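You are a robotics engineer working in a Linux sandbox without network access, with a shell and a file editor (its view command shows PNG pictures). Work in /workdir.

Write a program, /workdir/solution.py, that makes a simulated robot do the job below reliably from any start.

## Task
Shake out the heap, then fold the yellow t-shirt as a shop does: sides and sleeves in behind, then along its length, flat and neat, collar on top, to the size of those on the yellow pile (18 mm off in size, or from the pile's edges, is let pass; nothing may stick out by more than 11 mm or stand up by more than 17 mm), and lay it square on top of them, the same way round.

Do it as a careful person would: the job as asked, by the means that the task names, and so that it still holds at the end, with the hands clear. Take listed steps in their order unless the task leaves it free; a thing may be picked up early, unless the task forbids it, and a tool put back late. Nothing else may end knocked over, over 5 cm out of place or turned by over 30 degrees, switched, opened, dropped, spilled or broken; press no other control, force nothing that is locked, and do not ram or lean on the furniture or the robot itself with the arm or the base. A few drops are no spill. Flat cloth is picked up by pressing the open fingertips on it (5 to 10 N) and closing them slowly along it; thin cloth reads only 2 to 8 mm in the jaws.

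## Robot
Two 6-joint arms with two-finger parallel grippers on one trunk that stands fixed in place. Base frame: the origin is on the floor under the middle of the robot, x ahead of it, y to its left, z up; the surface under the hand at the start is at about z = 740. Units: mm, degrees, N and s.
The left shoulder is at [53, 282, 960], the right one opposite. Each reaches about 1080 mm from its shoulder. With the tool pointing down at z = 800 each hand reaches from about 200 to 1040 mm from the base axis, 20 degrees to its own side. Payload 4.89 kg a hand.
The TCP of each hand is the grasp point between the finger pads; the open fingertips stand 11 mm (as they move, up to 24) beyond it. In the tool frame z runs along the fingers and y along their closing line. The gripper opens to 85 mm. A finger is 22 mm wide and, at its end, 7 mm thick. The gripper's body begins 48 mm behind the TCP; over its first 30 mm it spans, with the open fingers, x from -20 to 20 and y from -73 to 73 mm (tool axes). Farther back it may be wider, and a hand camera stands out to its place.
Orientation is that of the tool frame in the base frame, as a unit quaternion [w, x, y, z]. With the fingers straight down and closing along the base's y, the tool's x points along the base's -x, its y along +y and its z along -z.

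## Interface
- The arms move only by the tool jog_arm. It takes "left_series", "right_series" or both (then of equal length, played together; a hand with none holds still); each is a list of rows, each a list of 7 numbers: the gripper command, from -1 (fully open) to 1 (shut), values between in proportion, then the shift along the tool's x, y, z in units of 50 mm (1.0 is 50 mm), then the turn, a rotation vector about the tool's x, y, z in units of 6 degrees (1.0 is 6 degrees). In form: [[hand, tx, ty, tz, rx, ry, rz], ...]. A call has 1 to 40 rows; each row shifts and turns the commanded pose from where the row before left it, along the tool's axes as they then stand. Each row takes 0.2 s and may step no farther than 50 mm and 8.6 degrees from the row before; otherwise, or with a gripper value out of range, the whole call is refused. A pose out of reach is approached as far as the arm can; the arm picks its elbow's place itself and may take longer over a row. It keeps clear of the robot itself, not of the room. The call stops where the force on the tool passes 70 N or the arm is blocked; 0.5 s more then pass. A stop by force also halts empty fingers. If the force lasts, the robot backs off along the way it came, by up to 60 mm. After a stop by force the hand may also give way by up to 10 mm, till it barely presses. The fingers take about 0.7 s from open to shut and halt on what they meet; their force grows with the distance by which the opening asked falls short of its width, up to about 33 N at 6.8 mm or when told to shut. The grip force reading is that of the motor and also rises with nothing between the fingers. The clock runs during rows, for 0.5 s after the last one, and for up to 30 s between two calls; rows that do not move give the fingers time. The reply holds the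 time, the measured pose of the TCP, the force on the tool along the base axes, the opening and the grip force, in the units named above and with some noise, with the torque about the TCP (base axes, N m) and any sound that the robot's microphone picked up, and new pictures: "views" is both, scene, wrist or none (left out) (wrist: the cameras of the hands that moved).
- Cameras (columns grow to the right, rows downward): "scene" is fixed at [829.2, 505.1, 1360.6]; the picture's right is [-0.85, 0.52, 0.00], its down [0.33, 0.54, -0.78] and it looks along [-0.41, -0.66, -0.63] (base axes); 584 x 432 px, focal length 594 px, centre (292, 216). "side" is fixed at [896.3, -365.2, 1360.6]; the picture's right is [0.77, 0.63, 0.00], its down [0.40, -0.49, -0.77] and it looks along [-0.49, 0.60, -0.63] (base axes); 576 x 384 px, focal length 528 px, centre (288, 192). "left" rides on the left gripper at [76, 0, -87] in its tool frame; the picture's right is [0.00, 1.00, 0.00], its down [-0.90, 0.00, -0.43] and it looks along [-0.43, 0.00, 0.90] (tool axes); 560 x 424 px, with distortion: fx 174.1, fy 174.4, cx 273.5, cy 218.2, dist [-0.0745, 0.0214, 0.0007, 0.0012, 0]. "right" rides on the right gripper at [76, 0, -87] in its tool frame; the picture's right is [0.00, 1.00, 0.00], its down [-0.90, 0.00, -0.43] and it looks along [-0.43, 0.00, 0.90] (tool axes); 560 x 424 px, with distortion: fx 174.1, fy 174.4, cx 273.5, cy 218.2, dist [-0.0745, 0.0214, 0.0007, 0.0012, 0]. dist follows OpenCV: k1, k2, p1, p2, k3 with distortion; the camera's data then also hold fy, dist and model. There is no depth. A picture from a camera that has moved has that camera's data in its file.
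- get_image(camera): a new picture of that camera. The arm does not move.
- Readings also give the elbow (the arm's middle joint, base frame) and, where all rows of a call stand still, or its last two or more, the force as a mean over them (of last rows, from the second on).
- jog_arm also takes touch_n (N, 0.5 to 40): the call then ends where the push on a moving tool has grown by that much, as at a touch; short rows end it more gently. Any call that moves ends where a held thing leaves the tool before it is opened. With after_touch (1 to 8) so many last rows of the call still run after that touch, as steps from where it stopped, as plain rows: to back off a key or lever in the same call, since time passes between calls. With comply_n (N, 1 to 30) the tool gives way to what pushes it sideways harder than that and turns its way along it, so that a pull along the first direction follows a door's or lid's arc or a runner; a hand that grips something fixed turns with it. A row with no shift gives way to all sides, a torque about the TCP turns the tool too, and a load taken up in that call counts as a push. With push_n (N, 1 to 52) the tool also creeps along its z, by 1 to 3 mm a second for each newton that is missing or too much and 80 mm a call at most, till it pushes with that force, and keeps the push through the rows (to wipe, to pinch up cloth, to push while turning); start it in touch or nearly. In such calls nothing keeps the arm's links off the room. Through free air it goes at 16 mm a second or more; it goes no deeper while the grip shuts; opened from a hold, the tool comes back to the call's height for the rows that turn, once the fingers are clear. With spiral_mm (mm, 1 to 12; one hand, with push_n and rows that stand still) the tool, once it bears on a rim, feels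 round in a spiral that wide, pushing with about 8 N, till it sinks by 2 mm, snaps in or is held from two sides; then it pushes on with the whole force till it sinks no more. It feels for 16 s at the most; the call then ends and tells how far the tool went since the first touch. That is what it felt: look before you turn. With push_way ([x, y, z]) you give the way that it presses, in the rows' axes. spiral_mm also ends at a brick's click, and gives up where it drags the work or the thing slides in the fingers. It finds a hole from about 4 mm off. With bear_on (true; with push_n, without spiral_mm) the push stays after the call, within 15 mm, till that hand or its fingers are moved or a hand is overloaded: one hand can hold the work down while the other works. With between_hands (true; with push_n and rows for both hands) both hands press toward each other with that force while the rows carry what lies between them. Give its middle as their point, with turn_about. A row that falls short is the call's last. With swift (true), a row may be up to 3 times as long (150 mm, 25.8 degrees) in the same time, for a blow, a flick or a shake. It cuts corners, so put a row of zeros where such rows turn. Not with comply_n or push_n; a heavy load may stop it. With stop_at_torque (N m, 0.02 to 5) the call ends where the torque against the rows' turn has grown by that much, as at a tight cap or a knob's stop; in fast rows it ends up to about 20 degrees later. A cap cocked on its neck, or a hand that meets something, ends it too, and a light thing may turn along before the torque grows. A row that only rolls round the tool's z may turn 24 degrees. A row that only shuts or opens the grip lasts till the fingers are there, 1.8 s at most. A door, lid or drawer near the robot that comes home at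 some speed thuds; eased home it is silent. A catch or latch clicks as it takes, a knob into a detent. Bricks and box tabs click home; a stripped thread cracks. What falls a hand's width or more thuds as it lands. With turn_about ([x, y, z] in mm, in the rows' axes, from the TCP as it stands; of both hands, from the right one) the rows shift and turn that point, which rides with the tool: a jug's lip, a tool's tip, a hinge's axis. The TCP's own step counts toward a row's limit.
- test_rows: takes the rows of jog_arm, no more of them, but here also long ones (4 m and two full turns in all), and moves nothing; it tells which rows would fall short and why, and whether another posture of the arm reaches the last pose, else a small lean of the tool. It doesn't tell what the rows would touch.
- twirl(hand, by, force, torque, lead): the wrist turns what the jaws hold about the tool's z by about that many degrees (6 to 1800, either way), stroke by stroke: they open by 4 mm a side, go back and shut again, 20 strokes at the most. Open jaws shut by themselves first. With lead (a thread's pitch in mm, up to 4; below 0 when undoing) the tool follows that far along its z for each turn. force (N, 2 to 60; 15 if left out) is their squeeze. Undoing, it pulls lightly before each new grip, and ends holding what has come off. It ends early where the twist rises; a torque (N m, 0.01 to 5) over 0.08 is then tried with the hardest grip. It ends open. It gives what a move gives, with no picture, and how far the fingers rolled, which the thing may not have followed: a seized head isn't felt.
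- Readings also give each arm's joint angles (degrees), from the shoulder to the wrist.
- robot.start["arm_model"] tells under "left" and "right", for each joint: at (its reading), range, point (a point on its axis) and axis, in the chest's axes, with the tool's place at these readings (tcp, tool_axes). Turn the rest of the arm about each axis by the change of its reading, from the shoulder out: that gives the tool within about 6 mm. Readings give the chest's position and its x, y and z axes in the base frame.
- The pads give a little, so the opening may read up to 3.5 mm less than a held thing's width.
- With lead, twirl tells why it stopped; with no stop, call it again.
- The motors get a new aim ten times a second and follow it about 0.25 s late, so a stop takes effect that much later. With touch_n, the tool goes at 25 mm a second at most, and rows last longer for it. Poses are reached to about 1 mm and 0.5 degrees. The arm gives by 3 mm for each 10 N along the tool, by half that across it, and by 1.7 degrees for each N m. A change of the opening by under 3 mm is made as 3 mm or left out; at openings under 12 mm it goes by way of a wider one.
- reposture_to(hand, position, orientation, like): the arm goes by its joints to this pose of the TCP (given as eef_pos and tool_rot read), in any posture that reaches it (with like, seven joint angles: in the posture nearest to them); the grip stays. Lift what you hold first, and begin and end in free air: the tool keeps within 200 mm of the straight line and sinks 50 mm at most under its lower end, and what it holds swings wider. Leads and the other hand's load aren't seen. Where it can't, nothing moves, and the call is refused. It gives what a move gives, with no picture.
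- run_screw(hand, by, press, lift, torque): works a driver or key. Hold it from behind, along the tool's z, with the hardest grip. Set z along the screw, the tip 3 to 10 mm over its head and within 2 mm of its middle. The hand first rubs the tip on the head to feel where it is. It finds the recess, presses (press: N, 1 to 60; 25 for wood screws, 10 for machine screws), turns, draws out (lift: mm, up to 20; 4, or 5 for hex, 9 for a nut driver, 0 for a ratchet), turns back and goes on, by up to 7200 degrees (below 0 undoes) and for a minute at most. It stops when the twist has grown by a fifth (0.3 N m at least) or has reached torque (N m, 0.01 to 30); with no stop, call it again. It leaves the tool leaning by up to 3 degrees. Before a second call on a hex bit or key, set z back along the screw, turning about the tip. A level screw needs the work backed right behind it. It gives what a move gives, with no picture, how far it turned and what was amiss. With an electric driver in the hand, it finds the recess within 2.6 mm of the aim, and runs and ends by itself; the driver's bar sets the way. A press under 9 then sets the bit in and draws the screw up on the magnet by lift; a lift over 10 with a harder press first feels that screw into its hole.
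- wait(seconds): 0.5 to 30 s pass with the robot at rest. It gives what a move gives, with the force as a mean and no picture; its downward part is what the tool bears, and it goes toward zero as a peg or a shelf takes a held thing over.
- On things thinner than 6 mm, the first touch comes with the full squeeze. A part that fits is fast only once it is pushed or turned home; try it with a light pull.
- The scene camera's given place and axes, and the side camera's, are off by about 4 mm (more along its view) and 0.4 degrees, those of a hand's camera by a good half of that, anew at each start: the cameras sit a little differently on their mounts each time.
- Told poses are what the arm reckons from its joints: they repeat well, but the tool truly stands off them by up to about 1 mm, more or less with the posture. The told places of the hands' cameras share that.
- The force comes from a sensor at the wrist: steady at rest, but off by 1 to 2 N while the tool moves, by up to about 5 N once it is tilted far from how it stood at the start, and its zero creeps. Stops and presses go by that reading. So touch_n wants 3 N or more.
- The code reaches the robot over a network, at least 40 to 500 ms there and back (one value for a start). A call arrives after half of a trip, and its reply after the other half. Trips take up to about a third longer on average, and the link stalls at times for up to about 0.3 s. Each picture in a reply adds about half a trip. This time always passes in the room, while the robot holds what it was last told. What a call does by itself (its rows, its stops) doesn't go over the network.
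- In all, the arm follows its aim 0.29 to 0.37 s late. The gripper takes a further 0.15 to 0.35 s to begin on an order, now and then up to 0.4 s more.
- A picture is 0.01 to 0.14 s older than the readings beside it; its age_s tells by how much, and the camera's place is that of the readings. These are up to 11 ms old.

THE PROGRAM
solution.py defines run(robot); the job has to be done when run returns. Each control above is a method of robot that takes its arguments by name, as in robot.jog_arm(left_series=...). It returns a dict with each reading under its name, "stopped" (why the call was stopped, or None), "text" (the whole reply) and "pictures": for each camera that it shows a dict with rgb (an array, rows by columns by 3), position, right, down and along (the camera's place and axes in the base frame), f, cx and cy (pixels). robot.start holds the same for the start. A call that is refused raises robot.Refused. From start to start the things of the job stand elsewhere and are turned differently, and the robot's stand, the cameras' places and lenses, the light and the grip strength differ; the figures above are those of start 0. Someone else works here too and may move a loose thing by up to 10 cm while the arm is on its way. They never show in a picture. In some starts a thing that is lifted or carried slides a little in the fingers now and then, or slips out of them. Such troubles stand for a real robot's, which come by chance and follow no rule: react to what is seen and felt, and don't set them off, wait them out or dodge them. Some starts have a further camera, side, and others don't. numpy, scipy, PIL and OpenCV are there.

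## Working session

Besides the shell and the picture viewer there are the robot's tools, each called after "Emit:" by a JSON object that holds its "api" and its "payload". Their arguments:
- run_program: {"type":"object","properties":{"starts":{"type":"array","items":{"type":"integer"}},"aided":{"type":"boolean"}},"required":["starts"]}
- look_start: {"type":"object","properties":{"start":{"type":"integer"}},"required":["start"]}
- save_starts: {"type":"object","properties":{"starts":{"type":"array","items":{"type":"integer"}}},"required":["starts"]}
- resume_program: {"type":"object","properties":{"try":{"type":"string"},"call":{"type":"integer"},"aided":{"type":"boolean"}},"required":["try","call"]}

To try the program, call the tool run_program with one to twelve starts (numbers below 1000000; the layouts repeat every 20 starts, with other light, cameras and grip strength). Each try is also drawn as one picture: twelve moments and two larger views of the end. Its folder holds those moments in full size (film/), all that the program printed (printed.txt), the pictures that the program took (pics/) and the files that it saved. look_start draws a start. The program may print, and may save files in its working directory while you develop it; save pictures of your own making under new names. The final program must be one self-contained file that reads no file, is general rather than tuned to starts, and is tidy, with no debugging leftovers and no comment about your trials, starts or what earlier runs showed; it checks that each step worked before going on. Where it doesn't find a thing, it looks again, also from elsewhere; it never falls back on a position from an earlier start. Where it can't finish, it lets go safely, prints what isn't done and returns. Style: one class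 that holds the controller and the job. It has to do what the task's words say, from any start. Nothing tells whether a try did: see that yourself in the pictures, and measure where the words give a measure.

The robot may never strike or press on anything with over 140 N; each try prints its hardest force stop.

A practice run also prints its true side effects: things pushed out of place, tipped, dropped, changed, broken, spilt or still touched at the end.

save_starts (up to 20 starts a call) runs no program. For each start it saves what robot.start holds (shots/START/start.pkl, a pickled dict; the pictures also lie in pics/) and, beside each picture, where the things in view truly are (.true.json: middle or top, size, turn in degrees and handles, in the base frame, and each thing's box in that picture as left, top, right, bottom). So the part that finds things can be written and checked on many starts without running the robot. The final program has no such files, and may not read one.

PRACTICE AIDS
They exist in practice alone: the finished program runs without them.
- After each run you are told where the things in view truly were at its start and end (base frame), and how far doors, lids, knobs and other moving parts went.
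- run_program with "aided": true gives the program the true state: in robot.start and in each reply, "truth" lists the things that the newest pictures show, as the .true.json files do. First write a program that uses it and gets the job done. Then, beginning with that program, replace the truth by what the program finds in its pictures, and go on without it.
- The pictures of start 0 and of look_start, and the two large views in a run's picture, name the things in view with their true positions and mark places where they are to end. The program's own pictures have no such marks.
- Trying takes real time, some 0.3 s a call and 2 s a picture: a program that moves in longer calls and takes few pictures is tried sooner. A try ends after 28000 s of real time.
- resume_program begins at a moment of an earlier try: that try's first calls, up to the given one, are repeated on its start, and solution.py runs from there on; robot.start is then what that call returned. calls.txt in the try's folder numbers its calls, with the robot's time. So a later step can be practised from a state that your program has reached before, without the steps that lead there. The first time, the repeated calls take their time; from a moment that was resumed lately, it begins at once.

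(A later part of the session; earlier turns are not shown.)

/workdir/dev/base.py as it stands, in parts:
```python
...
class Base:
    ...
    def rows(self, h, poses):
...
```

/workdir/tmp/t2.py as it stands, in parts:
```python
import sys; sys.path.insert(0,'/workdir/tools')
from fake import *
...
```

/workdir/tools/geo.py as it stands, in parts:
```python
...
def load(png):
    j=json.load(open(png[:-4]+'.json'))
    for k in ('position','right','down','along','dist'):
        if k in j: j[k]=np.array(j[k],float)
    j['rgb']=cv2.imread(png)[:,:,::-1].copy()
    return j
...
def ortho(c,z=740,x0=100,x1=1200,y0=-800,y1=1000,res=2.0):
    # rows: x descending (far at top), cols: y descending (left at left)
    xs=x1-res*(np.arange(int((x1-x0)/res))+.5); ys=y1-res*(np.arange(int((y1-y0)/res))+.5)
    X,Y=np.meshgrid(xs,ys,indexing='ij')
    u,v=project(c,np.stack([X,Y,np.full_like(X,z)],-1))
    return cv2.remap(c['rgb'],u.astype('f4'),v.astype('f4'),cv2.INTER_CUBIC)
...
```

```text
truly, at the end (base frame, mm): yellow t-shirt middle [585.0, -280.0, 800.0], its own corners (two of the hem, then the upper outer ends) [[710.0, -208.0, 778.0], [623.0, -424.0, 750.0], [620.0, -273.0, 792.0], [605.0, -250.0, 797.0]], the middle of its top edge [706.0, -298.0, 788.0], 30% lying open; folded yellow t-shirt middle [592.0, -295.0, 775.0], turned -111.0 degrees; folded yellow t-shirt middle [602.0, -292.0, 754.0], turned -113.0 degrees; t-shirt tray middle [598.0, -294.0, 746.0], turned -112.0 degrees
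 aim [630.0, 325.0, 370.0] [630.0, 45.0, 370.0] 
[ 1859 t=186 c51] > fold_sides []
[ 1859 t=186 c51] > fold_edge [[518.0, 386.0], [-0.05, 1.0], 249.48, 18]
[ 1887 t=192 c53] < pinch None w 4.8 85.2 aim [519.0, 358.0, 4.0] [521.0, -300.0, 301.0] 
[ 1947 t=202 c56] < find_shirt {} w 85.2 85.2 aim [630.0, 325.0, 370.0] [630.0, 45.0, 370.0] {'own_corners': [[804.0, 346.0, 742.0], [840.0, 13.0, 745.0], [489.0, -45.0, 764.0], [530.0, 195.0, 756.0]], 'neck': [389.0, 173.0, 742.0], 'top_z': 780.0, 'lies_open': 0.7}
[ 1947 t=202 c56] > fold_edge [[807.0, 338.0], [-0.05, 1.0], 249.48, 2]
[ 1977 t=208 c58] < pinch None w 2.4 85.2 aim [810.0, 310.0, 3.0] [519.0, -300.0, 301.0] 
[ 2038 t=217 c61] < find_shirt {} w 85.2 85.2 aim [630.0, 325.0, 370.0] [630.0, 45.0, 370.0] {'own_corners': [[813.0, 297.0, 758.0], [842.0, 15.0, 744.0], [489.0, -45.0, 764.0], [530.0, 195.0, 756.0]], 'neck': [389.0, 172.0, 742.0], 'top_z': 781.0, 'lies_open': 0.68}
[ 2038 t=217 c61] > fold_edge [[489.0, -55.0], [0.05, -1.0], -43.43, 18]
[ 2066 t=224 c63] < pinch None w 4.8 85.2 aim [486.0, -29.0, 3.0] [519.0, -301.0, 300.0] 
[ 2131 t=234 c66] < find_shirt {} w 85.2 85.2 aim [630.0, 325.0, 370.0] [630.0, 45.0, 370.0] {'own_corners': [[814.0, 296.0, 758.0], [820.0, 12.0, 749.0], [482.0, 186.0, 774.0], [526.0, 201.0, 756.0]], 'neck': [390.0, 175.0, 742.0], 'top_z': 780.0, 'lies_open': 0.54}
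[ 2131 t=234 c66] > fold_edge [[821.0, 25.0], [0.05, -1.0], -43.43, 2]
[ 2165 t=241 c68] < pinch None w 5.5 85.2 aim [820.0, 55.0, 3.0] [522.0, -300.0, 300.0] 
[ 2212 t=248 c70] > fold_length [[1.0, 0.05]]
[ 2216 t=252 c71] < find_shirt {} w 85.2 85.2 aim [630.0, 325.0, 370.0] [630.0, 45.0, 370.0] {'own_corners': [[814.0, 296.0, 758.0], [817.0, 94.0, 775.0], [482.0, 186.0, 774.0], [526.0, 201.0, 756.0]], 'neck': [390.0, 175.0, 742.0], 'top_z': 785.0, 'lies_open': 0.5}
[ 2256 t=259 c73] < pinch None w 5.5 6.0 aim [812.0, 273.0, 5.0] [803.0, 116.0, 7.0] 
[ 2338 t=267 c75] > stack [[1.0, 0.05]]
[ 2342 t=271 c76] < find_shirt {} w 84.7 85.2 aim [560.0, 325.0, 260.0] [560.0, 45.0, 260.0] {'own_corners': [[398.0, 261.0, 769.0], [386.0, 67.0, 755.0], [477.0, 181.0, 770.0], [523.0, 199.0, 755.0]], 'neck': [390.0, 175.0, 742.0], 'top_z': 791.0, 'lies_open': 0.27}
[ 2381 t=278 c78] < pinch None w 7.2 7.2 aim [574.0, 237.0, 8.0] [585.0, 78.0, 9.0] 
[ 2570 t=306 c87] < measure_pile {'middle': [591.0, -295.0], 'turn': -21.07, 'length': 244.43, 'width': 244.39} w 37.9 85.2 aim [560.0, 440.0, 300.0] [569.0, -206.0, 190.0]

start 4: the program ran to its end; ended at 334 s after 98 calls; force stops 0; side effects: free tee is still touched; picture: runs/018_start4/film.png
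truly, at the start (base frame, mm): yellow t-shirt middle [577.0, 60.0, 775.0], its own corners (two of the hem, then the upper outer ends) [[496.0, 65.0, 742.0], [572.0, 83.0, 741.0], [594.0, -38.0, 741.0], [516.0, 133.0, 744.0]], the middle of its top edge [668.0, 7.0, 741.0], 17% lying open; folded yellow t-shirt middle [564.0, -412.0, 775.0], turned -83.0 degrees; folded yellow t-shirt middle [576.0, -403.0, 754.0], turned -86.0 degrees; t-shirt tray middle [569.0, -409.0, 746.0], turned -85.0 degrees
truly, at the end (base frame, mm): yellow t-shirt middle [686.0, -398.0, 950.0], its own corners (two of the hem, then the upper outer ends) [[688.0, -309.0, 831.0], [690.0, -519.0, 835.0], [703.0, -413.0, 890.0], [673.0, -360.0, 934.0]], the middle of its top edge [701.0, -381.0, 831.0], 10% lying open; folded yellow t-shirt middle [564.0, -412.0, 775.0], turned -83.0 degrees; folded yellow t-shirt middle [576.0, -403.0, 754.0], turned -86.0 degrees; t-shirt tray middle [569.0, -409.0, 746.0], turned -85.0 degrees
rners': [[841.0, 11.0], [842.0, 346.0]], 'face_up': False} w 84.9 85.1 aim [630.0, 325.0, 370.0] [630.0, 45.0, 370.0] 
[ 2185 t=240 c69] < lies_ready True w 84.9 85.1 aim [630.0, 325.0, 370.0] [630.0, 45.0, 370.0] 
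[ 2185 t=240 c69] > fold_sides []
[ 2185 t=240 c69] > fold_edge [[528.0, 374.0], [-0.04, 1.0], 244.9, 18]
[ 2212 t=246 c71] < pinch None w 5.3 85.1 aim [530.0, 348.0, 4.0] [520.0, -300.0, 303.0] 
[ 2264 t=256 c74] < find_shirt {} w 85.1 85.1 aim [630.0, 325.0, 370.0] [630.0, 45.0, 370.0] {'own_corners': [[809.0, 352.0, 742.0], [844.0, 35.0, 742.0], [475.0, 8.0, 758.0], [523.0, 196.0, 758.0]], 'neck': [395.0, 157.0, 744.0], 'top_z': 783.0, 'lies_open': 0.69}
[ 2264 t=256 c74] > fold_edge [[816.0, 333.0], [-0.04, 1.0], 244.9, 2]
[ 2290 t=262 c76] < pinch None w 3.7 85.1 aim [819.0, 304.0, 2.0] [521.0, -300.0, 299.0] 
[ 2332 t=270 c79] < find_shirt {} w 84.9 85.1 aim [630.0, 325.0, 370.0] [630.0, 45.0, 370.0] {'own_corners': [[832.0, 276.0, 763.0], [844.0, 35.0, 742.0], [475.0, 8.0, 758.0], [523.0, 196.0, 758.0]], 'neck': [395.0, 157.0, 744.0], 'top_z': 781.0, 'lies_open': 0.67}
[ 2332 t=270 c79] > fold_edge [[488.0, -41.0], [0.04, -1.0], -36.78, 18]
[ 2370 t=278 c81] < pinch None w 3.9 85.1 aim [486.0, -12.0, 4.0] [519.0, -300.0, 300.0] 
[ 2431 t=288 c84] < find_shirt {} w 85.1 85.1 aim [630.0, 325.0, 370.0] [630.0, 45.0, 370.0] {'own_corners': [[832.0, 276.0, 763.0], [836.0, 25.0, 742.0], [467.0, 147.0, 745.0], [522.0, 201.0, 759.0]], 'neck': [396.0, 161.0, 743.0], 'top_z': 781.0, 'lies_open': 0.55}
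[ 2431 t=288 c84] > fold_edge [[829.0, 11.0], [0.04, -1.0], -36.78, 2]
[ 2462 t=293 c86] < pinch None w 3.9 85.1 aim [828.0, 39.0, 3.0] [520.0, -301.0, 301.0] 
[ 2514 t=300 c88] > fold_length [[1.0, 0.04]]
[ 2519 t=302 c89] < find_shirt {} w 85.1 85.1 aim [630.0, 325.0, 370.0] [630.0, 45.0, 370.0] {'own_corners': [[832.0, 276.0, 763.0], [840.0, 103.0, 761.0], [467.0, 147.0, 745.0], [522.0, 201.0, 759.0]], 'neck': [396.0, 161.0, 743.0], 'top_z': 781.0, 'lies_open': 0.52}
[ 2565 t=310 c91] < pinch None w 5.5 3.9 aim [819.0, 266.0, 4.0] [824.0, 93.0, 6.0] 
[ 2622 t=317 c93] > stack [[1.0, 0.04]]
[ 2627 t=321 c94] < find_shirt {} w 84.9 85.1 aim [560.0, 325.0, 260.0] [560.0, 45.0, 260.0] {'own_corners': [[392.0, 251.0, 748.0], [395.0, 76.0, 749.0], [467.0, 147.0, 745.0], [521.0, 202.0, 754.0]], 'neck': [396.0, 161.0, 742.0], 'top_z': 784.0, 'lies_open': 0.28}
[ 2655 t=327 c96] < pinch None w 8.5 7.1 aim [584.0, 224.0, 7.0] [591.0, 68.0, 9.0] 
CAP dev cap

start 5: the program ran to its end; ended at 333 s after 87 calls; force stops 0; side effects: none; picture: runs/018_start5/film.png
truly, at the start (base frame, mm): yellow t-shirt middle [577.0, 160.0, 775.0], its own corners (two of the hem, then the upper outer ends) [[496.0, 165.0, 742.0], [572.0, 183.0, 741.0], [594.0, 62.0, 741.0], [516.0, 233.0, 744.0]], the middle of its top edge [668.0, 107.0, 741.0], 17% lying open; folded yellow t-shirt middle [536.0, -289.0, 775.0], turned -80.0 degrees; folded yellow t-shirt middle [547.0, -277.0, 754.0], turned -83.0 degrees; t-shirt tray middle [541.0, -286.0, 746.0], turned -82.0 degrees
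truly, at the end (base frame, mm): yellow t-shirt middle [624.0, 131.0, 750.0], its own corners (two of the hem, then the upper outer ends) [[819.0, 247.0, 773.0], [802.0, 60.0, 771.0], [554.0, 67.0, 777.0], [498.0, 142.0, 757.0]], the middle of its top edge [409.0, 81.0, 742.0], 52% lying open
 -2.4, -0.5] [0.3, 2.4, -0.6]
[ 2059 t=250 c63] < stretch None w 2.4 4.8 aim [471.0, 342.0, 530.0] [470.0, 27.0, 528.0] 
[ 2145 t=266 c67] < find_shirt {} w 85.2 84.8 aim [630.0, 325.0, 370.0] [630.0, 45.0, 370.0] {'own_corners': [[841.0, 342.0, 752.0], [823.0, 10.0, 765.0], [571.0, -5.0, 741.0], [478.0, 306.0, 741.0]], 'neck': [409.0, 82.0, 742.0], 'top_z': 776.0, 'lies_open': 0.82}
[ 2145 t=266 c67] < find_body {'fit': 0.93, 'hem': [852.0, 165.0], 'up': [-1.0, -0.05], 'corners': [[845.0, 11.0], [833.0, 343.0]], 'face_up': False} w 85.2 84.8 aim [630.0, 325.0, 370.0] [630.0, 45.0, 370.0] 
[ 2145 t=266 c67] < lies_ready True w 85.2 84.8 aim [630.0, 325.0, 370.0] [630.0, 45.0, 370.0] 
[ 2145 t=266 c67] > fold_sides []
[ 2145 t=266 c67] > fold_edge [[489.0, 335.0], [-0.16, 0.99], 148.42, 18]
[ 2169 t=272 c69] < pinch None w 4.4 84.8 aim [494.0, 308.0, 4.0] [520.0, -300.0, 301.0] 
[ 2218 t=283 c72] < find_shirt {} w 84.8 84.8 aim [630.0, 325.0, 370.0] [630.0, 45.0, 370.0] {'own_corners': [[802.0, 344.0, 747.0], [822.0, 11.0, 763.0], [571.0, -5.0, 741.0], [499.0, 142.0, 757.0]], 'neck': [409.0, 82.0, 742.0], 'top_z': 776.0, 'lies_open': 0.65}
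[ 2218 t=283 c72] > fold_edge [[796.0, 337.0], [-0.16, 0.99], 148.42, 2]
[ 2244 t=290 c74] < pinch None w 5.3 84.8 aim [802.0, 310.0, 3.0] [521.0, -299.0, 300.0] 
[ 2287 t=299 c77] < find_shirt {} w 85.2 84.8 aim [630.0, 325.0, 370.0] [630.0, 45.0, 370.0] {'own_corners': [[817.0, 248.0, 773.0], [822.0, 11.0, 764.0], [571.0, -5.0, 741.0], [499.0, 142.0, 757.0]], 'neck': [409.0, 82.0, 742.0], 'top_z': 783.0, 'lies_open': 0.62}
[ 2287 t=299 c77] > fold_edge [[560.0, -37.0], [0.16, -0.99], 59.15, 18]
[ 2313 t=306 c79] < pinch None w 5.6 84.8 aim [556.0, -11.0, 7.0] [519.0, -301.0, 300.0] 
[ 2362 t=315 c82] < find_shirt {} w 85.2 84.8 aim [630.0, 325.0, 370.0] [630.0, 45.0, 370.0] {'own_corners': [[817.0, 248.0, 773.0], [801.0, 19.0, 763.0], [554.0, 66.0, 777.0], [498.0, 142.0, 757.0]], 'neck': [409.0, 81.0, 742.0], 'top_z': 783.0, 'lies_open': 0.51}
[ 2362 t=315 c82] > fold_edge [[844.0, 38.0], [0.16, -0.99], 59.15, 2]
[ 2385 t=322 c84] < pinch None w 1.5 84.8 aim [839.0, 64.0, 4.0] [522.0, -301.0, 299.0] 
[ 2434 t=329 c86] > fold_length [[0.99, 0.16]]
[ 2440 t=332 c87] < find_shirt {} w 85.2 84.8 aim [630.0, 325.0, 370.0] [630.0, 45.0, 370.0] {'own_corners': [[819.0, 247.0, 773.0], [802.0, 60.0, 771.0], [554.0, 67.0, 777.0], [498.0, 142.0, 757.0]], 'neck': [409.0, 81.0, 742.0], 'top_z': 783.0, 'lies_open': 0.52}
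CAP dev cap

start 6: the program ran to its end; ended at 331 s after 93 calls; force stops 0; side effects: none; picture: runs/018_start6/film.png
truly, at the start (base frame, mm): yellow t-shirt middle [577.0, 60.0, 775.0], its own corners (two of the hem, then the upper outer ends) [[496.0, 65.0, 742.0], [572.0, 83.0, 741.0], [594.0, -38.0, 741.0], [516.0, 133.0, 744.0]], the middle of its top edge [668.0, 7.0, 741.0], 17% lying open; folded yellow t-shirt middle [562.0, -319.0, 775.0], turned -69.0 degrees; folded yellow t-shirt middle [571.0, -308.0, 754.0], turned -71.0 degrees; t-shirt tray middle [566.0, -314.0, 746.0], turned -70.0 degrees
truly, at the end (base frame, mm): yellow t-shirt middle [541.0, 204.0, 755.0], its own corners (two of the hem, then the upper outer ends) [[432.0, 319.0, 750.0], [422.0, 96.0, 742.0], [525.0, 204.0, 766.0], [543.0, 249.0, 761.0]], the middle of its top edge [423.0, 217.0, 742.0], 29% lying open; folded yellow t-shirt middle [562.0, -319.0, 775.0], turned -69.0 degrees; folded yellow t-shirt middle [571.0, -308.0, 754.0], turned -71.0 degrees
9 c68] < find_body {'fit': 0.95, 'hem': [865.0, 183.0], 'up': [-0.99, 0.1], 'corners': [[829.0, 23.0], [870.0, 348.0]], 'face_up': False} w 84.8 84.8 aim [630.0, 325.0, 370.0] [630.0, 45.0, 370.0] 
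[ 2223 t=249 c68] < lies_ready True w 84.8 84.8 aim [630.0, 325.0, 370.0] [630.0, 45.0, 370.0] 
[ 2223 t=249 c68] > fold_sides []
[ 2223 t=249 c68] > fold_edge [[546.0, 411.0], [0.06, 1.0], 338.65, 18]
[ 2248 t=255 c70] < pinch None w 4.1 84.8 aim [544.0, 383.0, 4.0] [521.0, -300.0, 298.0] 
[ 2296 t=264 c73] < find_shirt {} w 85.3 84.8 aim [630.0, 325.0, 370.0] [630.0, 45.0, 370.0] {'own_corners': [[869.0, 354.0, 742.0], [808.0, 29.0, 762.0], [520.0, -12.0, 741.0], [545.0, 241.0, 761.0]], 'neck': [423.0, 215.0, 742.0], 'top_z': 775.0, 'lies_open': 0.73}
[ 2296 t=264 c73] > fold_edge [[849.0, 353.0], [0.06, 1.0], 338.65, 2]
[ 2321 t=270 c75] < pinch None w 3.2 84.8 aim [847.0, 325.0, 3.0] [520.0, -300.0, 299.0] 
[ 2371 t=281 c78] < find_shirt {} w 85.3 84.8 aim [630.0, 325.0, 370.0] [630.0, 45.0, 370.0] {'own_corners': [[869.0, 287.0, 764.0], [810.0, 31.0, 761.0], [520.0, -12.0, 741.0], [546.0, 239.0, 761.0]], 'neck': [423.0, 215.0, 742.0], 'top_z': 784.0, 'lies_open': 0.7}
[ 2371 t=281 c78] > fold_edge [[512.0, -24.0], [-0.06, -1.0], -131.28, 18]
[ 2396 t=287 c80] < pinch None w 4.3 84.8 aim [513.0, 4.0, 3.0] [520.0, -300.0, 299.0] 
[ 2469 t=297 c83] < find_shirt {} w 85.3 84.8 aim [630.0, 325.0, 370.0] [630.0, 45.0, 370.0] {'own_corners': [[869.0, 286.0, 764.0], [778.0, 54.0, 761.0], [526.0, 203.0, 766.0], [544.0, 249.0, 762.0]], 'neck': [423.0, 216.0, 742.0], 'top_z': 793.0, 'lies_open': 0.52}
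[ 2469 t=297 c83] > fold_edge [[834.0, 74.0], [-0.06, -1.0], -131.28, 2]
[ 2505 t=303 c85] < pinch None w 4.9 84.8 aim [836.0, 99.0, 5.0] [522.0, -299.0, 299.0] 
[ 2549 t=309 c87] > fold_length [[1.0, -0.06]]
[ 2555 t=312 c88] < find_shirt {} w 85.3 84.8 aim [630.0, 325.0, 370.0] [630.0, 45.0, 370.0] {'own_corners': [[876.0, 276.0, 763.0], [783.0, 58.0, 762.0], [526.0, 203.0, 766.0], [544.0, 249.0, 762.0]], 'neck': [423.0, 216.0, 742.0], 'top_z': 792.0, 'lies_open': 0.53}
[ 2588 t=320 c90] < pinch None w 2.4 3.2 aim [853.0, 274.0, 2.0] [830.0, 94.0, 5.0] 
[ 2640 t=327 c92] > stack [[1.0, -0.06]]
[ 2643 t=331 c93] < find_shirt {} w 84.8 85.3 aim [560.0, 325.0, 260.0] [560.0, 45.0, 260.0] {'own_corners': [[432.0, 319.0, 750.0], [422.0, 96.0, 742.0], [525.0, 204.0, 766.0], [543.0, 249.0, 761.0]], 'neck': [423.0, 217.0, 742.0], 'top_z': 792.0, 'lies_open': 0.29}
CAP dev cap

start 7: the program ran to its end; ended at 331 s after 82 calls; force stops 0; side effects: free tee is still touched; picture: runs/018_start7/film.png
truly, at the start (base frame, mm): yellow t-shirt middle [509.0, 40.0, 775.0], its own corners (two of the hem, then the upper outer ends) [[590.0, 35.0, 742.0], [514.0, 17.0, 741.0], [492.0, 138.0, 741.0], [570.0, -33.0, 744.0]], the middle of its top edge [418.0, 93.0, 741.0], 17% lying open; folded yellow t-shirt middle [487.0, -304.0, 775.0], turned -105.0 degrees; folded yellow t-shirt middle [497.0, -305.0, 754.0], turned -108.0 degrees; t-shirt tray middle [493.0, -303.0, 746.0], turned -107.0 degrees
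truly, at the end (base frame, mm): yellow t-shirt middle [676.0, 140.0, 747.0], its own corners (two of the hem, then the upper outer ends) [[836.0, 366.0, 744.0], [806.0, 53.0, 743.0], [630.0, -28.0, 741.0], [537.0, 301.0, 747.0]], the middle of its top edge [480.0, 72.0, 742.0], 74% lying open
< find_body {'fit': 0.84, 'hem': [843.0, 164.0], 'up': [-0.99, -0.1], 'corners': [[825.0, 7.0], [836.0, 359.0]], 'face_up': False} w 85.1 85.1 aim [630.0, 325.0, 370.0] [630.0, 45.0, 370.0] 
[ 1935 t=226 c59] < lies_ready False w 85.1 85.1 aim [630.0, 325.0, 370.0] [630.0, 45.0, 370.0] 
[ 1935 t=226 c59] > take_by_hem []
[ 2002 t=236 c61] < pinch None w 3.7 4.8 aim [827.0, 341.0, 1.0] [813.0, 22.0, 2.0] 
[ 2149 t=256 c66] < find_shirt {} w 85.1 85.1 aim [630.0, 325.0, 370.0] [630.0, 45.0, 370.0] {'own_corners': [[838.0, 364.0, 749.0], [812.0, 58.0, 742.0], [610.0, -15.0, 741.0], [520.0, 298.0, 747.0]], 'neck': [460.0, 71.0, 742.0], 'top_z': 775.0, 'lies_open': 0.79}
[ 2149 t=256 c66] < find_body {'fit': 0.86, 'hem': [856.0, 162.0], 'up': [-0.99, -0.1], 'corners': [[842.0, 3.0], [842.0, 363.0]], 'face_up': False} w 85.1 85.1 aim [630.0, 325.0, 370.0] [630.0, 45.0, 370.0] 
[ 2149 t=256 c66] < lies_ready False w 85.1 85.1 aim [630.0, 325.0, 370.0] [630.0, 45.0, 370.0] 
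[ 2149 t=256 c66] > take_by_hem []
[ 2230 t=269 c68] < pinch None w 3.7 6.4 aim [835.0, 345.0, 1.0] [829.0, 18.0, 2.0] 
[ 2351 t=287 c73] < find_shirt {} w 85.1 85.1 aim [630.0, 325.0, 370.0] [630.0, 45.0, 370.0] {'own_corners': [[835.0, 364.0, 742.0], [799.0, 50.0, 744.0], [588.0, -31.0, 742.0], [522.0, 296.0, 747.0]], 'neck': [470.0, 66.0, 742.0], 'top_z': 770.0, 'lies_open': 0.78}
[ 2351 t=287 c73] < find_body {'fit': 0.84, 'hem': [852.0, 160.0], 'up': [-0.99, -0.1], 'corners': [[851.0, 7.0], [839.0, 365.0]], 'face_up': False} w 85.1 85.1 aim [630.0, 325.0, 370.0] [630.0, 45.0, 370.0] 
[ 2351 t=287 c73] < lies_ready False w 85.1 85.1 aim [630.0, 325.0, 370.0] [630.0, 45.0, 370.0] 
[ 2351 t=287 c73] > take_by_hem []
[ 2428 t=300 c75] < pinch None w 6.9 5.5 aim [834.0, 344.0, 1.0] [834.0, 23.0, 2.0] 
[ 2567 t=318 c80] < find_shirt {} w 85.1 85.1 aim [630.0, 325.0, 370.0] [630.0, 45.0, 370.0] {'own_corners': [[836.0, 365.0, 742.0], [798.0, 52.0, 747.0], [618.0, -24.0, 741.0], [524.0, 303.0, 747.0]], 'neck': [469.0, 74.0, 742.0], 'top_z': 770.0, 'lies_open': 0.76}
[ 2567 t=318 c80] < find_body {'fit': 0.85, 'hem': [852.0, 162.0], 'up': [-0.99, -0.1], 'corners': [[846.0, 10.0], [841.0, 365.0]], 'face_up': False} w 85.1 85.1 aim [630.0, 325.0, 370.0] [630.0, 45.0, 370.0] 
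[ 2567 t=318 c80] < lies_ready False w 85.1 85.1 aim [630.0, 325.0, 370.0] [630.0, 45.0, 370.0] 
[ 2567 t=318 c80] > take_by_hem []
[ 2633 t=331 c82] < pinch None w 3.9 6.4 aim [835.0, 343.0, 1.0] [828.0, 27.0, 2.0] 
CAP dev cap

start 8: the program ran to its end; ended at 183 s after 56 calls; force stops 0; side effects: none; picture: runs/018_start8/film.png
truly, at the start (base frame, mm): yellow t-shirt middle [559.0, 40.0, 775.0], its own corners (two of the hem, then the upper outer ends) [[640.0, 35.0, 742.0], [564.0, 17.0, 741.0], [542.0, 138.0, 741.0], [620.0, -33.0, 744.0]], the middle of its top edge [468.0, 93.0, 741.0], 17% lying open; folded yellow t-shirt middle [561.0, -363.0, 775.0], turned -65.0 degrees; folded yellow t-shirt middle [568.0, -355.0, 754.0], turned -68.0 degrees; t-shirt tray middle [565.0, -358.0, 746.0], turned -66.0 degrees
truly, at the end (base frame, mm): yellow t-shirt middle [654.0, 165.0, 744.0], its own corners (two of the hem, then the upper outer ends) [[860.0, 382.0, 760.0], [572.0, 440.0, 752.0], [363.0, 109.0, 747.0], [815.0, 1.0, 749.0]], the middle of its top edge [604.0, -43.0, 742.0], 89% lying open
0], [572.0, 440.0, 752.0], [363.0, 109.0, 747.0], [815.0, 1.0, 749.0]], 'neck': [604.0, -43.0, 742.0], 'top_z': 768.0, 'lies_open': 0.89}
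[ 1668 t=168 c49] < find_body {'fit': 0.89, 'hem': [716.0, 394.0], 'up': [-0.26, -0.97], 'corners': [[865.0, 379.0], [574.0, 433.0]], 'face_up': True} w 84.8 84.8 aim [630.0, 325.0, 370.0] [630.0, 45.0, 370.0] 
[ 1668 t=168 c49] < lies_ready False w 84.8 84.8 aim [630.0, 325.0, 370.0] [630.0, 45.0, 370.0] 
[ 1668 t=168 c49] > take_by_hem []
Setback: the hem is out of reach.
[ 1672 t=172 c51] < find_shirt {} w 85.3 85.3 aim [630.0, 325.0, 370.0] [630.0, 45.0, 370.0] {'own_corners': [[860.0, 382.0, 760.0], [572.0, 440.0, 752.0], [363.0, 109.0, 747.0], [815.0, 1.0, 749.0]], 'neck': [604.0, -43.0, 742.0], 'top_z': 768.0, 'lies_open': 0.89}
[ 1673 t=172 c51] < find_body {'fit': 0.89, 'hem': [715.0, 394.0], 'up': [-0.26, -0.97], 'corners': [[865.0, 377.0], [573.0, 433.0]], 'face_up': True} w 85.3 85.3 aim [630.0, 325.0, 370.0] [630.0, 45.0, 370.0] 
[ 1673 t=172 c51] < lies_ready False w 85.3 85.3 aim [630.0, 325.0, 370.0] [630.0, 45.0, 370.0] 
[ 1673 t=172 c51] > take_by_hem []
Setback: the hem is out of reach.
[ 1677 t=177 c53] < find_shirt {} w 85.3 85.3 aim [630.0, 325.0, 370.0] [630.0, 45.0, 370.0] {'own_corners': [[860.0, 382.0, 760.0], [572.0, 440.0, 752.0], [363.0, 109.0, 747.0], [815.0, 1.0, 749.0]], 'neck': [604.0, -43.0, 742.0], 'top_z': 768.0, 'lies_open': 0.89}
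[ 1677 t=177 c53] < find_body {'fit': 0.89, 'hem': [716.0, 394.0], 'up': [-0.26, -0.97], 'corners': [[866.0, 376.0], [573.0, 433.0]], 'face_up': True} w 85.3 85.3 aim [630.0, 325.0, 370.0] [630.0, 45.0, 370.0] 
[ 1677 t=177 c53] < lies_ready False w 85.3 85.3 aim [630.0, 325.0, 370.0] [630.0, 45.0, 370.0] 
[ 1677 t=177 c53] > take_by_hem []
Setback: the hem is out of reach.
[ 1681 t=181 c55] < find_shirt {} w 85.3 85.3 aim [630.0, 325.0, 370.0] [630.0, 45.0, 370.0] {'own_corners': [[860.0, 382.0, 760.0], [572.0, 440.0, 752.0], [363.0, 109.0, 747.0], [815.0, 1.0, 749.0]], 'neck': [604.0, -43.0, 742.0], 'top_z': 768.0, 'lies_open': 0.89}
[ 1681 t=181 c55] < find_body {'fit': 0.89, 'hem': [715.0, 394.0], 'up': [-0.26, -0.97], 'corners': [[862.0, 378.0], [573.0, 432.0]], 'face_up': True} w 85.3 85.3 aim [630.0, 325.0, 370.0] [630.0, 45.0, 370.0] 
[ 1681 t=181 c55] < lies_ready False w 85.3 85.3 aim [630.0, 325.0, 370.0] [630.0, 45.0, 370.0] 
[ 1681 t=181 c55] > take_by_hem []
Setback: the hem is out of reach.
Not done: the shirt does not lie folded on the pile.

start 9: the program ran to its end; ended at 333 s after 83 calls; force stops 0; side effects: free tee is still touched; picture: runs/018_start9/film.png
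truly, at the start (base frame, mm): yellow t-shirt middle [527.0, 60.0, 775.0], its own corners (two of the hem, then the upper outer ends) [[446.0, 65.0, 742.0], [522.0, 83.0, 741.0], [544.0, -38.0, 741.0], [466.0, 133.0, 744.0]], the middle of its top edge [618.0, 7.0, 741.0], 17% lying open; folded yellow t-shirt middle [512.0, -320.0, 775.0], turned -102.0 degrees; folded yellow t-shirt middle [522.0, -323.0, 754.0], turned -104.0 degrees; t-shirt tray middle [518.0, -319.0, 746.0], turned -103.0 degrees
truly, at the end (base frame, mm): yellow t-shirt middle [476.0, 175.0, 1109.0], its own corners (two of the hem, then the upper outer ends) [[470.0, 378.0, 1284.0], [490.0, 436.0, 1073.0], [494.0, 146.0, 821.0], [462.0, 5.0, 1281.0]], the middle of its top edge [474.0, -11.0, 1044.0], 13% lying open
0]], 'face_up': False} w 85.1 84.8 aim [630.0, 325.0, 370.0] [630.0, 45.0, 370.0] 
[ 1632 t=170 c45] < lies_ready False w 85.1 84.8 aim [630.0, 325.0, 370.0] [630.0, 45.0, 370.0] 
[ 1632 t=170 c45] > take_by_hem []
[ 1772 t=189 c47] < pinch None w 2.0 5.3 aim [562.0, 370.0, 3.0] [400.0, 225.0, 2.0] 
[ 1772 t=189 c47] > swap_hands []
[ 1949 t=212 c52] < pinch None w 3.6 6.3 aim [482.0, 29.0, 3.0] [700.0, 30.0, 6.0] 
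   STOP c54 stopped in row 1 (left hand): the force on the tool changed by as much as was asked; the commanded pose now lies on the row's line, as far along as the tool got [] [0.4, -3.6, 0.1] [0.4, 3.6, 0.0]
[ 2034 t=220 c55] < stretch None w 3.6 2.0 aim [469.0, 300.0, 529.0] [470.0, 69.0, 529.0] 
[ 2127 t=234 c59] < find_shirt {} w 85.1 85.1 aim [630.0, 325.0, 370.0] [630.0, 45.0, 370.0] {'own_corners': [[358.0, 188.0, 752.0], [523.0, 303.0, 743.0], [842.0, 301.0, 741.0], [571.0, 8.0, 749.0]], 'neck': [798.0, 62.0, 742.0], 'top_z': 777.0, 'lies_open': 0.64}
[ 2127 t=234 c59] < find_body {'fit': 0.64, 'hem': [845.0, 202.0], 'up': [-1.0, 0.0], 'corners': [[823.0, 54.0], [836.0, 303.0]], 'face_up': False} w 85.1 85.1 aim [630.0, 325.0, 370.0] [630.0, 45.0, 370.0] 
[ 2127 t=234 c59] < lies_ready False w 85.1 85.1 aim [630.0, 325.0, 370.0] [630.0, 45.0, 370.0] 
[ 2127 t=234 c59] > take_by_far_corners []
[ 2176 t=242 c61] < pinch None w 6.3 85.1 aim [376.0, 170.0, 5.0] [521.0, -299.0, 299.0] 
[ 2176 t=242 c61] > trail ['left']
[ 2379 t=266 c67] < pinch None w 5.3 5.0 aim [890.0, 380.0, 31.0] [566.0, 237.0, 3.0] 
[ 2407 t=268 c68] > trail ['right']
[ 2636 t=292 c74] < pinch None w 4.3 5.0 aim [558.0, 122.0, 3.0] [889.0, -59.0, 29.0] 
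[ 2704 t=301 c76] < stretch None w 4.0 5.0 aim [470.0, 429.0, 380.0] [470.0, -59.0, 380.0] 
[ 2776 t=314 c80] < find_shirt {} w 84.8 85.1 aim [630.0, 325.0, 370.0] [630.0, 45.0, 370.0] {'own_corners': [[773.0, 446.0, 751.0], [678.0, 300.0, 741.0], [682.0, -37.0, 747.0], [487.0, 201.0, 750.0]], 'neck': [658.0, -25.0, 742.0], 'top_z': 775.0, 'lies_open': 0.5}
[ 2777 t=314 c80] < find_body {'fit': 0.58, 'hem': [563.0, 45.0], 'up': [0.84, 0.54], 'corners': [[485.0, 203.0], [777.0, -82.0]], 'face_up': False} w 84.8 85.1 aim [630.0, 325.0, 370.0] [630.0, 45.0, 370.0] 
[ 2777 t=314 c80] < lies_ready False w 84.8 85.1 aim [630.0, 325.0, 370.0] [630.0, 45.0, 370.0] 
[ 2777 t=314 c80] > take_by_side [[[770.0, 429.0], [770.0, -59.0]]]
[ 2859 t=329 c82] < pinch None w 7.6 6.3 aim [771.0, 416.0, 7.0] [509.0, 188.0, 3.0] 
CAP dev cap

start 10: the program ran to its end; ended at 244 s after 72 calls; force stops 0; side effects: none; picture: runs/018_start10/film.png
truly, at the start (base frame, mm): yellow t-shirt middle [609.0, 40.0, 775.0], its own corners (two of the hem, then the upper outer ends) [[690.0, 35.0, 742.0], [614.0, 17.0, 741.0], [592.0, 138.0, 741.0], [670.0, -33.0, 744.0]], the middle of its top edge [518.0, 93.0, 741.0], 17% lying open; folded yellow t-shirt middle [588.0, -332.0, 775.0], turned -70.0 degrees; folded yellow t-shirt middle [597.0, -321.0, 754.0], turned -72.0 degrees; t-shirt tray middle [592.0, -328.0, 746.0], turned -71.0 degrees
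truly, at the end (base frame, mm): yellow t-shirt middle [569.0, -331.0, 796.0], its own corners (two of the hem, then the upper outer ends) [[652.0, -191.0, 788.0], [691.0, -409.0, 769.0], [578.0, -282.0, 796.0], [571.0, -268.0, 802.0]], the middle of its top edge [685.0, -289.0, 788.0], 31% lying open; folded yellow t-shirt middle [583.0, -334.0, 775.0], turned -71.0 degrees; folded yellow t-shirt middle [595.0, -321.0, 754.0], turned -73.0 degrees; t-shirt tray middle [592.0, -328.0, 746.0], turned -71.0 degrees
 [630.0, 325.0, 370.0] [630.0, 45.0, 370.0] 
[ 1161 t=124 c36] > fold_sides []
[ 1161 t=124 c36] > fold_edge [[509.0, 379.0], [0.04, 1.0], 312.58, 18]
[ 1195 t=131 c38] < pinch None w 4.4 85.1 aim [509.0, 353.0, 4.0] [518.0, -299.0, 300.0] 
[ 1244 t=140 c41] < find_shirt {} w 84.7 85.1 aim [630.0, 325.0, 370.0] [630.0, 45.0, 370.0] {'own_corners': [[848.0, 361.0, 754.0], [871.0, 23.0, 752.0], [483.0, -50.0, 752.0], [518.0, 243.0, 764.0]], 'neck': [408.0, 194.0, 742.0], 'top_z': 775.0, 'lies_open': 0.74}
[ 1244 t=140 c41] > fold_edge [[820.0, 343.0], [0.04, 1.0], 312.58, 2]
[ 1276 t=146 c43] < pinch None w 1.9 85.1 aim [820.0, 316.0, 3.0] [520.0, -300.0, 301.0] 
[ 1330 t=155 c46] < find_shirt {} w 85.1 85.1 aim [630.0, 325.0, 370.0] [630.0, 45.0, 370.0] {'own_corners': [[858.0, 242.0, 752.0], [871.0, 23.0, 752.0], [483.0, -50.0, 752.0], [522.0, 241.0, 764.0]], 'neck': [408.0, 194.0, 742.0], 'top_z': 777.0, 'lies_open': 0.71}
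[ 1330 t=155 c46] > fold_edge [[494.0, -56.0], [-0.04, -1.0], -106.45, 18]
[ 1360 t=162 c48] < pinch None w 3.3 85.1 aim [496.0, -27.0, 4.0] [520.0, -300.0, 300.0] 
[ 1428 t=173 c51] < find_shirt {} w 85.1 85.1 aim [630.0, 325.0, 370.0] [630.0, 45.0, 370.0] {'own_corners': [[858.0, 241.0, 752.0], [837.0, 27.0, 756.0], [509.0, 237.0, 774.0], [522.0, 247.0, 757.0]], 'neck': [409.0, 195.0, 742.0], 'top_z': 779.0, 'lies_open': 0.52}
[ 1428 t=173 c51] > fold_edge [[808.0, 48.0], [-0.04, -1.0], -106.45, 2]
[ 1462 t=179 c53] < pinch None w 5.2 85.1 aim [813.0, 77.0, 4.0] [519.0, -299.0, 299.0] 
[ 1519 t=186 c55] > fold_length [[1.0, -0.04]]
[ 1523 t=189 c56] < find_shirt {} w 85.1 85.1 aim [630.0, 325.0, 370.0] [630.0, 45.0, 370.0] {'own_corners': [[859.0, 238.0, 751.0], [841.0, 47.0, 742.0], [512.0, 237.0, 773.0], [522.0, 247.0, 756.0]], 'neck': [409.0, 195.0, 742.0], 'top_z': 777.0, 'lies_open': 0.51}
[ 1567 t=196 c58] < pinch None w 4.8 3.0 aim [848.0, 259.0, 5.0] [830.0, 79.0, 4.0] 
[ 1655 t=204 c60] > stack [[1.0, -0.04]]
[ 1660 t=208 c61] < find_shirt {} w 84.7 85.1 aim [560.0, 325.0, 260.0] [560.0, 45.0, 260.0] {'own_corners': [[392.0, 260.0, 742.0], [386.0, 82.0, 756.0], [511.0, 237.0, 760.0], [522.0, 248.0, 752.0]], 'neck': [409.0, 195.0, 742.0], 'top_z': 792.0, 'lies_open': 0.31}
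[ 1706 t=215 c63] < pinch None w 7.8 6.7 aim [600.0, 256.0, 9.0] [588.0, 95.0, 8.0] 
[ 1882 t=244 c72] < measure_pile {'middle': [585.0, -339.0], 'turn': 25.67, 'length': 247.21, 'width': 241.29} w 38.1 85.1 aim [560.0, 440.0, 300.0] [566.0, -248.0, 190.0]

start 11: the program ran to its end; ended at 182 s after 51 calls; force stops 0; side effects: none; picture: runs/018_start11/film.png
truly, at the start (base frame, mm): yellow t-shirt middle [459.0, 40.0, 775.0], its own corners (two of the hem, then the upper outer ends) [[540.0, 35.0, 742.0], [464.0, 17.0, 741.0], [442.0, 138.0, 741.0], [520.0, -33.0, 744.0]], the middle of its top edge [368.0, 93.0, 741.0], 17% lying open; folded yellow t-shirt middle [436.0, -336.0, 775.0], turned -74.0 degrees; folded yellow t-shirt middle [445.0, -323.0, 754.0], turned -77.0 degrees; t-shirt tray middle [440.0, -332.0, 746.0], turned -76.0 degrees
truly, at the end (base frame, mm): yellow t-shirt middle [676.0, 172.0, 745.0], its own corners (two of the hem, then the upper outer ends) [[814.0, 350.0, 761.0], [641.0, 391.0, 742.0], [398.0, 115.0, 746.0], [782.0, 14.0, 754.0]], the middle of its top edge [635.0, -35.0, 742.0], 81% lying open
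370.0] [630.0, 45.0, 370.0] 
[ 1617 t=154 c42] > take_by_hem []
   STOP c43 None ['right hand out of reach, approached as far as the arm can: row 16 (row 16: the arm would meet the other arm; short by 10.0 mm and 1.0 degrees)'] [0.1, 0.3, 0.1] [0.1, 0.2, 0.2]
Setback: a move ended early (out of reach).
[ 1631 t=166 c45] < find_shirt {} w 85.2 85.2 aim [630.0, 325.0, 370.0] [630.0, 45.0, 370.0] {'own_corners': [[814.0, 350.0, 761.0], [641.0, 391.0, 742.0], [398.0, 115.0, 746.0], [782.0, 14.0, 754.0]], 'neck': [635.0, -35.0, 742.0], 'top_z': 772.0, 'lies_open': 0.81}
[ 1631 t=166 c45] < find_body {'fit': 0.79, 'hem': [740.0, 389.0], 'up': [-0.26, -0.97], 'corners': [[853.0, 359.0], [615.0, 401.0]], 'face_up': True} w 85.2 85.2 aim [630.0, 325.0, 370.0] [630.0, 45.0, 370.0] 
[ 1631 t=166 c45] < lies_ready False w 85.2 85.2 aim [630.0, 325.0, 370.0] [630.0, 45.0, 370.0] 
[ 1631 t=166 c45] > take_by_hem []
Setback: the hem is out of reach.
[ 1637 t=171 c47] < find_shirt {} w 85.2 84.8 aim [630.0, 325.0, 370.0] [630.0, 45.0, 370.0] {'own_corners': [[814.0, 350.0, 761.0], [641.0, 391.0, 742.0], [398.0, 115.0, 746.0], [782.0, 14.0, 754.0]], 'neck': [635.0, -35.0, 742.0], 'top_z': 772.0, 'lies_open': 0.81}
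[ 1638 t=171 c47] < find_body {'fit': 0.79, 'hem': [740.0, 389.0], 'up': [-0.26, -0.97], 'corners': [[854.0, 360.0], [612.0, 399.0]], 'face_up': True} w 85.2 84.8 aim [630.0, 325.0, 370.0] [630.0, 45.0, 370.0] 
[ 1638 t=171 c47] < lies_ready False w 85.2 84.8 aim [630.0, 325.0, 370.0] [630.0, 45.0, 370.0] 
[ 1638 t=171 c47] > take_by_hem []
Setback: the hem is out of reach.
[ 1643 t=175 c49] < find_shirt {} w 85.2 85.2 aim [630.0, 325.0, 370.0] [630.0, 45.0, 370.0] {'own_corners': [[814.0, 350.0, 761.0], [641.0, 391.0, 742.0], [398.0, 115.0, 746.0], [782.0, 14.0, 754.0]], 'neck': [635.0, -35.0, 742.0], 'top_z': 772.0, 'lies_open': 0.81}
[ 1643 t=175 c49] < find_body {'fit': 0.79, 'hem': [689.0, 400.0], 'up': [-0.1, -0.99], 'corners': [[854.0, 359.0], [583.0, 381.0]], 'face_up': True} w 85.2 85.2 aim [630.0, 325.0, 370.0] [630.0, 45.0, 370.0] 
[ 1643 t=175 c49] < lies_ready False w 85.2 85.2 aim [630.0, 325.0, 370.0] [630.0, 45.0, 370.0] 
[ 1643 t=175 c49] > take_by_hem []
   STOP c50 None ['right hand out of reach, approached as far as the arm can: row 16 (row 16: the arm would meet the other arm; short by 13.0 mm and 1.0 degrees)'] [-0.3, -0.1, -0.4] [0.6, 0.2, 0.4]
Setback: a move ended early (out of reach).
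Not done: the shirt does not lie folded on the pile.
```

```bash
cd /workdir && ls runs/018_start1 runs/018_start1/pics | head -70 && cat tools/geo.py && cat tools/mont.py && head -c 2500 runs/018_start1/printed.txt
```

```text
runs/018_start1:
calls.txt
film
film.png
pics
printed.txt
solution.py

runs/018_start1/pics:
000_left.json
000_left.png
000_right.json
000_right.png
000_scene.json
000_scene.png
000_side.json
000_side.png
001_left.json
001_left.png
001_right.json
001_right.png
002_right.json
002_right.png
003_right.json
003_right.png
005_right.json
005_right.png
006_right.json
006_right.png
007_left.json
007_left.png
007_right.json
007_right.png
016_right.json
016_right.png
027_left.json
027_left.png
038_left.json
038_left.png
038_right.json
038_right.png
052_left.json
052_left.png
052_right.json
052_right.png
071_left.json
071_left.png
071_right.json
071_right.png
082_left.json
082_left.png
082_right.json
082_right.png
088_left.json
088_left.png
088_right.json
088_right.png
094_left.json
094_left.png
094_right.json
094_right.png
100_left.json
100_left.png
100_right.json
100_right.png
106_left.json
106_left.png
106_right.json
106_right.png
112_left.json
import numpy as np, cv2, json, pickle
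def load(png):
    j=json.load(open(png[:-4]+'.json'))
    for k in ('position','right','down','along','dist'):
        if k in j: j[k]=np.array(j[k],float)
    j['rgb']=cv2.imread(png)[:,:,::-1].copy()
    return j
def project(c,P):
    d=np.asarray(P,float)-c['position']
    z=d@c['along']; zz=np.where(z>1,z,1)
    x=d@c['right']/zz; y=d@c['down']/zz
    ok=z>1
    if c.get('dist') is not None:
        k1,k2,p1,p2,k3=c['dist']; r2=x*x+y*y
        ok&=r2<9
        g=1+k1*r2+k2*r2*r2+k3*r2**3
        x,y=x*g+2*p1*x*y+p2*(r2+2*x*x), y*g+p1*(r2+2*y*y)+2*p2*x*y
    u=c['f']*x+c['cx']; v=c.get('fy',c['f'])*y+c['cy']
    return np.where(ok,u,-1e3),np.where(ok,v,-1e3)
def ortho(c,z=740,x0=100,x1=1200,y0=-800,y1=1000,res=2.0):
    # rows: x descending (far at top), cols: y descending (left at left)
    xs=x1-res*(np.arange(int((x1-x0)/res))+.5); ys=y1-res*(np.arange(int((y1-y0)/res))+.5)
    X,Y=np.meshgrid(xs,ys,indexing='ij')
    u,v=project(c,np.stack([X,Y,np.full_like(X,z)],-1))
    return cv2.remap(c['rgb'],u.astype('f4'),v.astype('f4'),cv2.INTER_CUBIC)
def grid(im,x0=100,x1=1200,y0=-800,y1=1000,res=2.0,step=100):
    im=np.ascontiguousarray(im)
    for x in range(int(np.ceil(x0/step))*step,int(x1)+1,step):
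        r=int((x1-x)/res); cv2.line(im,(0,r),(8,r),(255,255,255)); cv2.putText(im,str(x),(10,r+4),0,0.35,(255,255,255))
        for y in range(int(np.ceil(y0/step))*step,int(y1)+1,step):
            cv2.drawMarker(im,(int((y1-y)/res),r),(255,255,255),cv2.MARKER_CROSS,4)
    for y in range(int(np.ceil(y0/step))*step,int(y1)+1,step):
        cv2.putText(im,str(y),(int((y1-y)/res)-12,12),0,0.35,(255,255,255))
    return im
import sys, cv2, numpy as np
def mont(files, out, cols=4, w=None, labels=None):
    ims=[cv2.imread(f) if isinstance(f,str) else f for f in files]
    if w is None: w=ims[0].shape[1]
    h=int(max(i.shape[0]*w/i.shape[1] for i in ims))
    rows=(len(ims)+cols-1)//cols
    M=np.zeros((rows*h,cols*w,3),np.uint8)
    for k,i in enumerate(ims):
        hh=int(i.shape[0]*w/i.shape[1])
        r=cv2.resize(i,(w,hh),interpolation=cv2.INTER_AREA if w<i.shape[1] else cv2.INTER_CUBIC)
        lab=labels[k] if labels else (files[k][-28:] if isinstance(files[k],str) else str(k))
        cv2.putText(r,lab,(3,14),0,0.45,(0,0,0),3);cv2.putText(r,lab,(3,14),0,0.45,(255,255,255),1)
        M[k//cols*h:k//cols*h+hh,k%cols*w:k%cols*w+w]=r
    cv2.imwrite(out,M)
if __name__=='__main__':
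    mont(sys.argv[4:],sys.argv[1],int(sys.argv[2]),int(sys.argv[3]))
[   13 t=10 c5] < measure_pile {'middle': [463.0, -291.0], 'turn': -25.2, 'length': 230.65, 'width': 205.43} w 85.1 85.1 aim [600.0, 230.0, 360.0] [449.0, -200.0, 190.0] 
[   16 t=12 c6] < find_shirt {} w 85.1 85.1 aim [630.0, 325.0, 370.0] [630.0, 45.0, 370.0] {'own_corners': [[396.0, 65.0, 742.0], [472.0, 83.0, 741.0], [494.0, -38.0, 741.0], [416.0, 133.0, 744.0]], 'neck': [568.0, 7.0, 741.0], 'top_z': 868.0, 'lies_open': 0.17}
[   17 t=12 c6] < find_body {'fit': 0.27, 'hem': [568.0, 12.0], 'up': [-0.95, -0.31], 'corners': [[563.0, -2.0], [508.0, 144.0]], 'face_up': False} w 85.1 85.1 aim [630.0, 325.0, 370.0] [630.0, 45.0, 370.0] 
[   17 t=12 c6] < lies_ready False w 85.1 85.1 aim [630.0, 325.0, 370.0] [630.0, 45.0, 370.0] 
[   17 t=12 c6] > take_by_far_corners []
[   79 t=19 c8] < pinch None w 6.5 85.1 aim [387.0, 121.0, 6.0] [520.0, -300.0, 301.0] 
[   79 t=19 c8] > trail ['left']
[  388 t=39 c14] < pinch None w 6.5 3.6 aim [889.0, 381.0, 30.0] [581.0, 192.0, 3.0] 
[  426 t=42 c15] > trail ['right']
[  651 t=64 c21] < pinch None w 3.2 3.6 aim [505.0, 222.0, 2.0] [888.0, -60.0, 29.0] 
[  729 t=71 c23] < stretch None w 3.2 3.6 aim [470.0, 455.0, 380.0] [470.0, -85.0, 380.0] 
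[  813 t=82 c27] < find_shirt {} w 85.1 85.1 aim [630.0, 325.0, 370.0] [630.0, 45.0, 370.0] {'own_corners': [[567.0, 126.0, 753.0], [768.0, -101.0, 742.0], [457.0, 38.0, 747.0], [783.0, 445.0, 750.0]], 'neck': [535.0, 312.0, 743.0], 'top_z': 769.0, 'lies_open': 0.66}
[  813 t=82 c27] < find_body {'fit': 0.65, 'hem': [603.0, 1.0], 'up': [0.26, 0.97], 'corners': [[460.0, 32.0], [774.0, -105.0]], 'face_up': False} w 85.1 85.1 aim [630.0, 325.0, 370.0] [630.0, 45.0, 370.0] 
[  813 t=82 c27] < lies_ready False w 85.1 85.1 aim [630.0, 325.0, 370.0] [630.0, 45.0, 370.0] 
[  813 t=82 c27] > take_by_side [[[770.0, 455.0], [770.0, -85.0]]]
[  927 t=97 c29] < pinch None w 4.0 4.0 aim [480.0, 62.0, 2.0] [769.0, -83.0, 4.0] 
   STOP c31 stopped in row 1 (left hand): the force on the tool changed by as much as was asked; the commanded pose now lies on the row's line, as far along as the tool got [] [0.1, -3.0, 0.5] [-0.2, 2.3, 0.3]
[ 1020 t=104 c32] < stretch None w 2.0 3.6 aim [471.0, 370.0, 549.0] [470.0, 0.0, 550.0] 
[ 1122 t=117 c36] < find_shirt {} w 85.1 85.1 aim [630.0, 325.0, 370.0] [630.0, 45.0, 370.0] {'own_corners': [[600.0, -93.0, 745.0], [865.0, 1.0, 747.0], [807.0, 367.0, 757.0], [379.0, 209.0, 747.0]], 'neck': [599.0, 391.0, 742.0], 'top_z': 771.0, 'lies_open': 0.87}
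[ 1122 t=117 c
```

```bash
cd /workdir && cat > tools/seq.py <<'E'
"""usage: seq.py out tile_px first last run...  : one row per run of the top-down two-hand views"""
import sys,glob,os; sys.path.insert(0,'/workdir/tools')
from geo import *
def top(l,r,px,B):
    B=dict(B,res=(B['y1']-B['y0'])/px)
    cl,cr=load(l),load(r); a,b=ortho(cl,z=746,**B),ortho(cr,z=746,**B)
    mid=int((B['y1']-(cl['position'][1]+cr['position'][1])/2)/B['res']); b[:,:mid]=a[:,:mid]
    return b[:,:,::-1].copy()
def pairs(run):
    return [(l,l.replace('_left','_right')) for l in sorted(glob.glob(f'{run}/pics/*_left.png')) if os.path.exists(l.replace('_left','_right'))][2:]
if __name__=='__main__':
    out,px,first,last=sys.argv[1],int(sys.argv[2]),int(sys.argv[3]),int(sys.argv[4])
    B=dict(x0=310,x1=930,y0=-140,y1=520); rows=[]
    for run in sys.argv[5:]:
        ims=[]
        for l,r in pairs('runs/'+run)[first:last or None]:
            im=top(l,r,px,B); t=run.split('start')[1]+':'+os.path.basename(l)[:3]
            cv2.putText(im,t,(3,14),0,0.45,(0,0,0),3); cv2.putText(im,t,(3,14),0,0.45,(255,255,255),1); ims.append(im)
        if ims: rows.append(np.hstack(ims))
    W=max(r.shape[1] for r in rows)
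    cv2.imwrite(out,np.vstack([np.pad(r,((0,2),(0,W-r.shape[1]),(0,0))) for r in rows]))
E
python3 tools/seq.py tmp/m.png 220 1 10 018_start{0,1,2,3,4,5}; python3 tools/seq.py tmp/m2.png 220 1 10 018_start{6,7,8,9,10,11}
```

```text
(no output)
```

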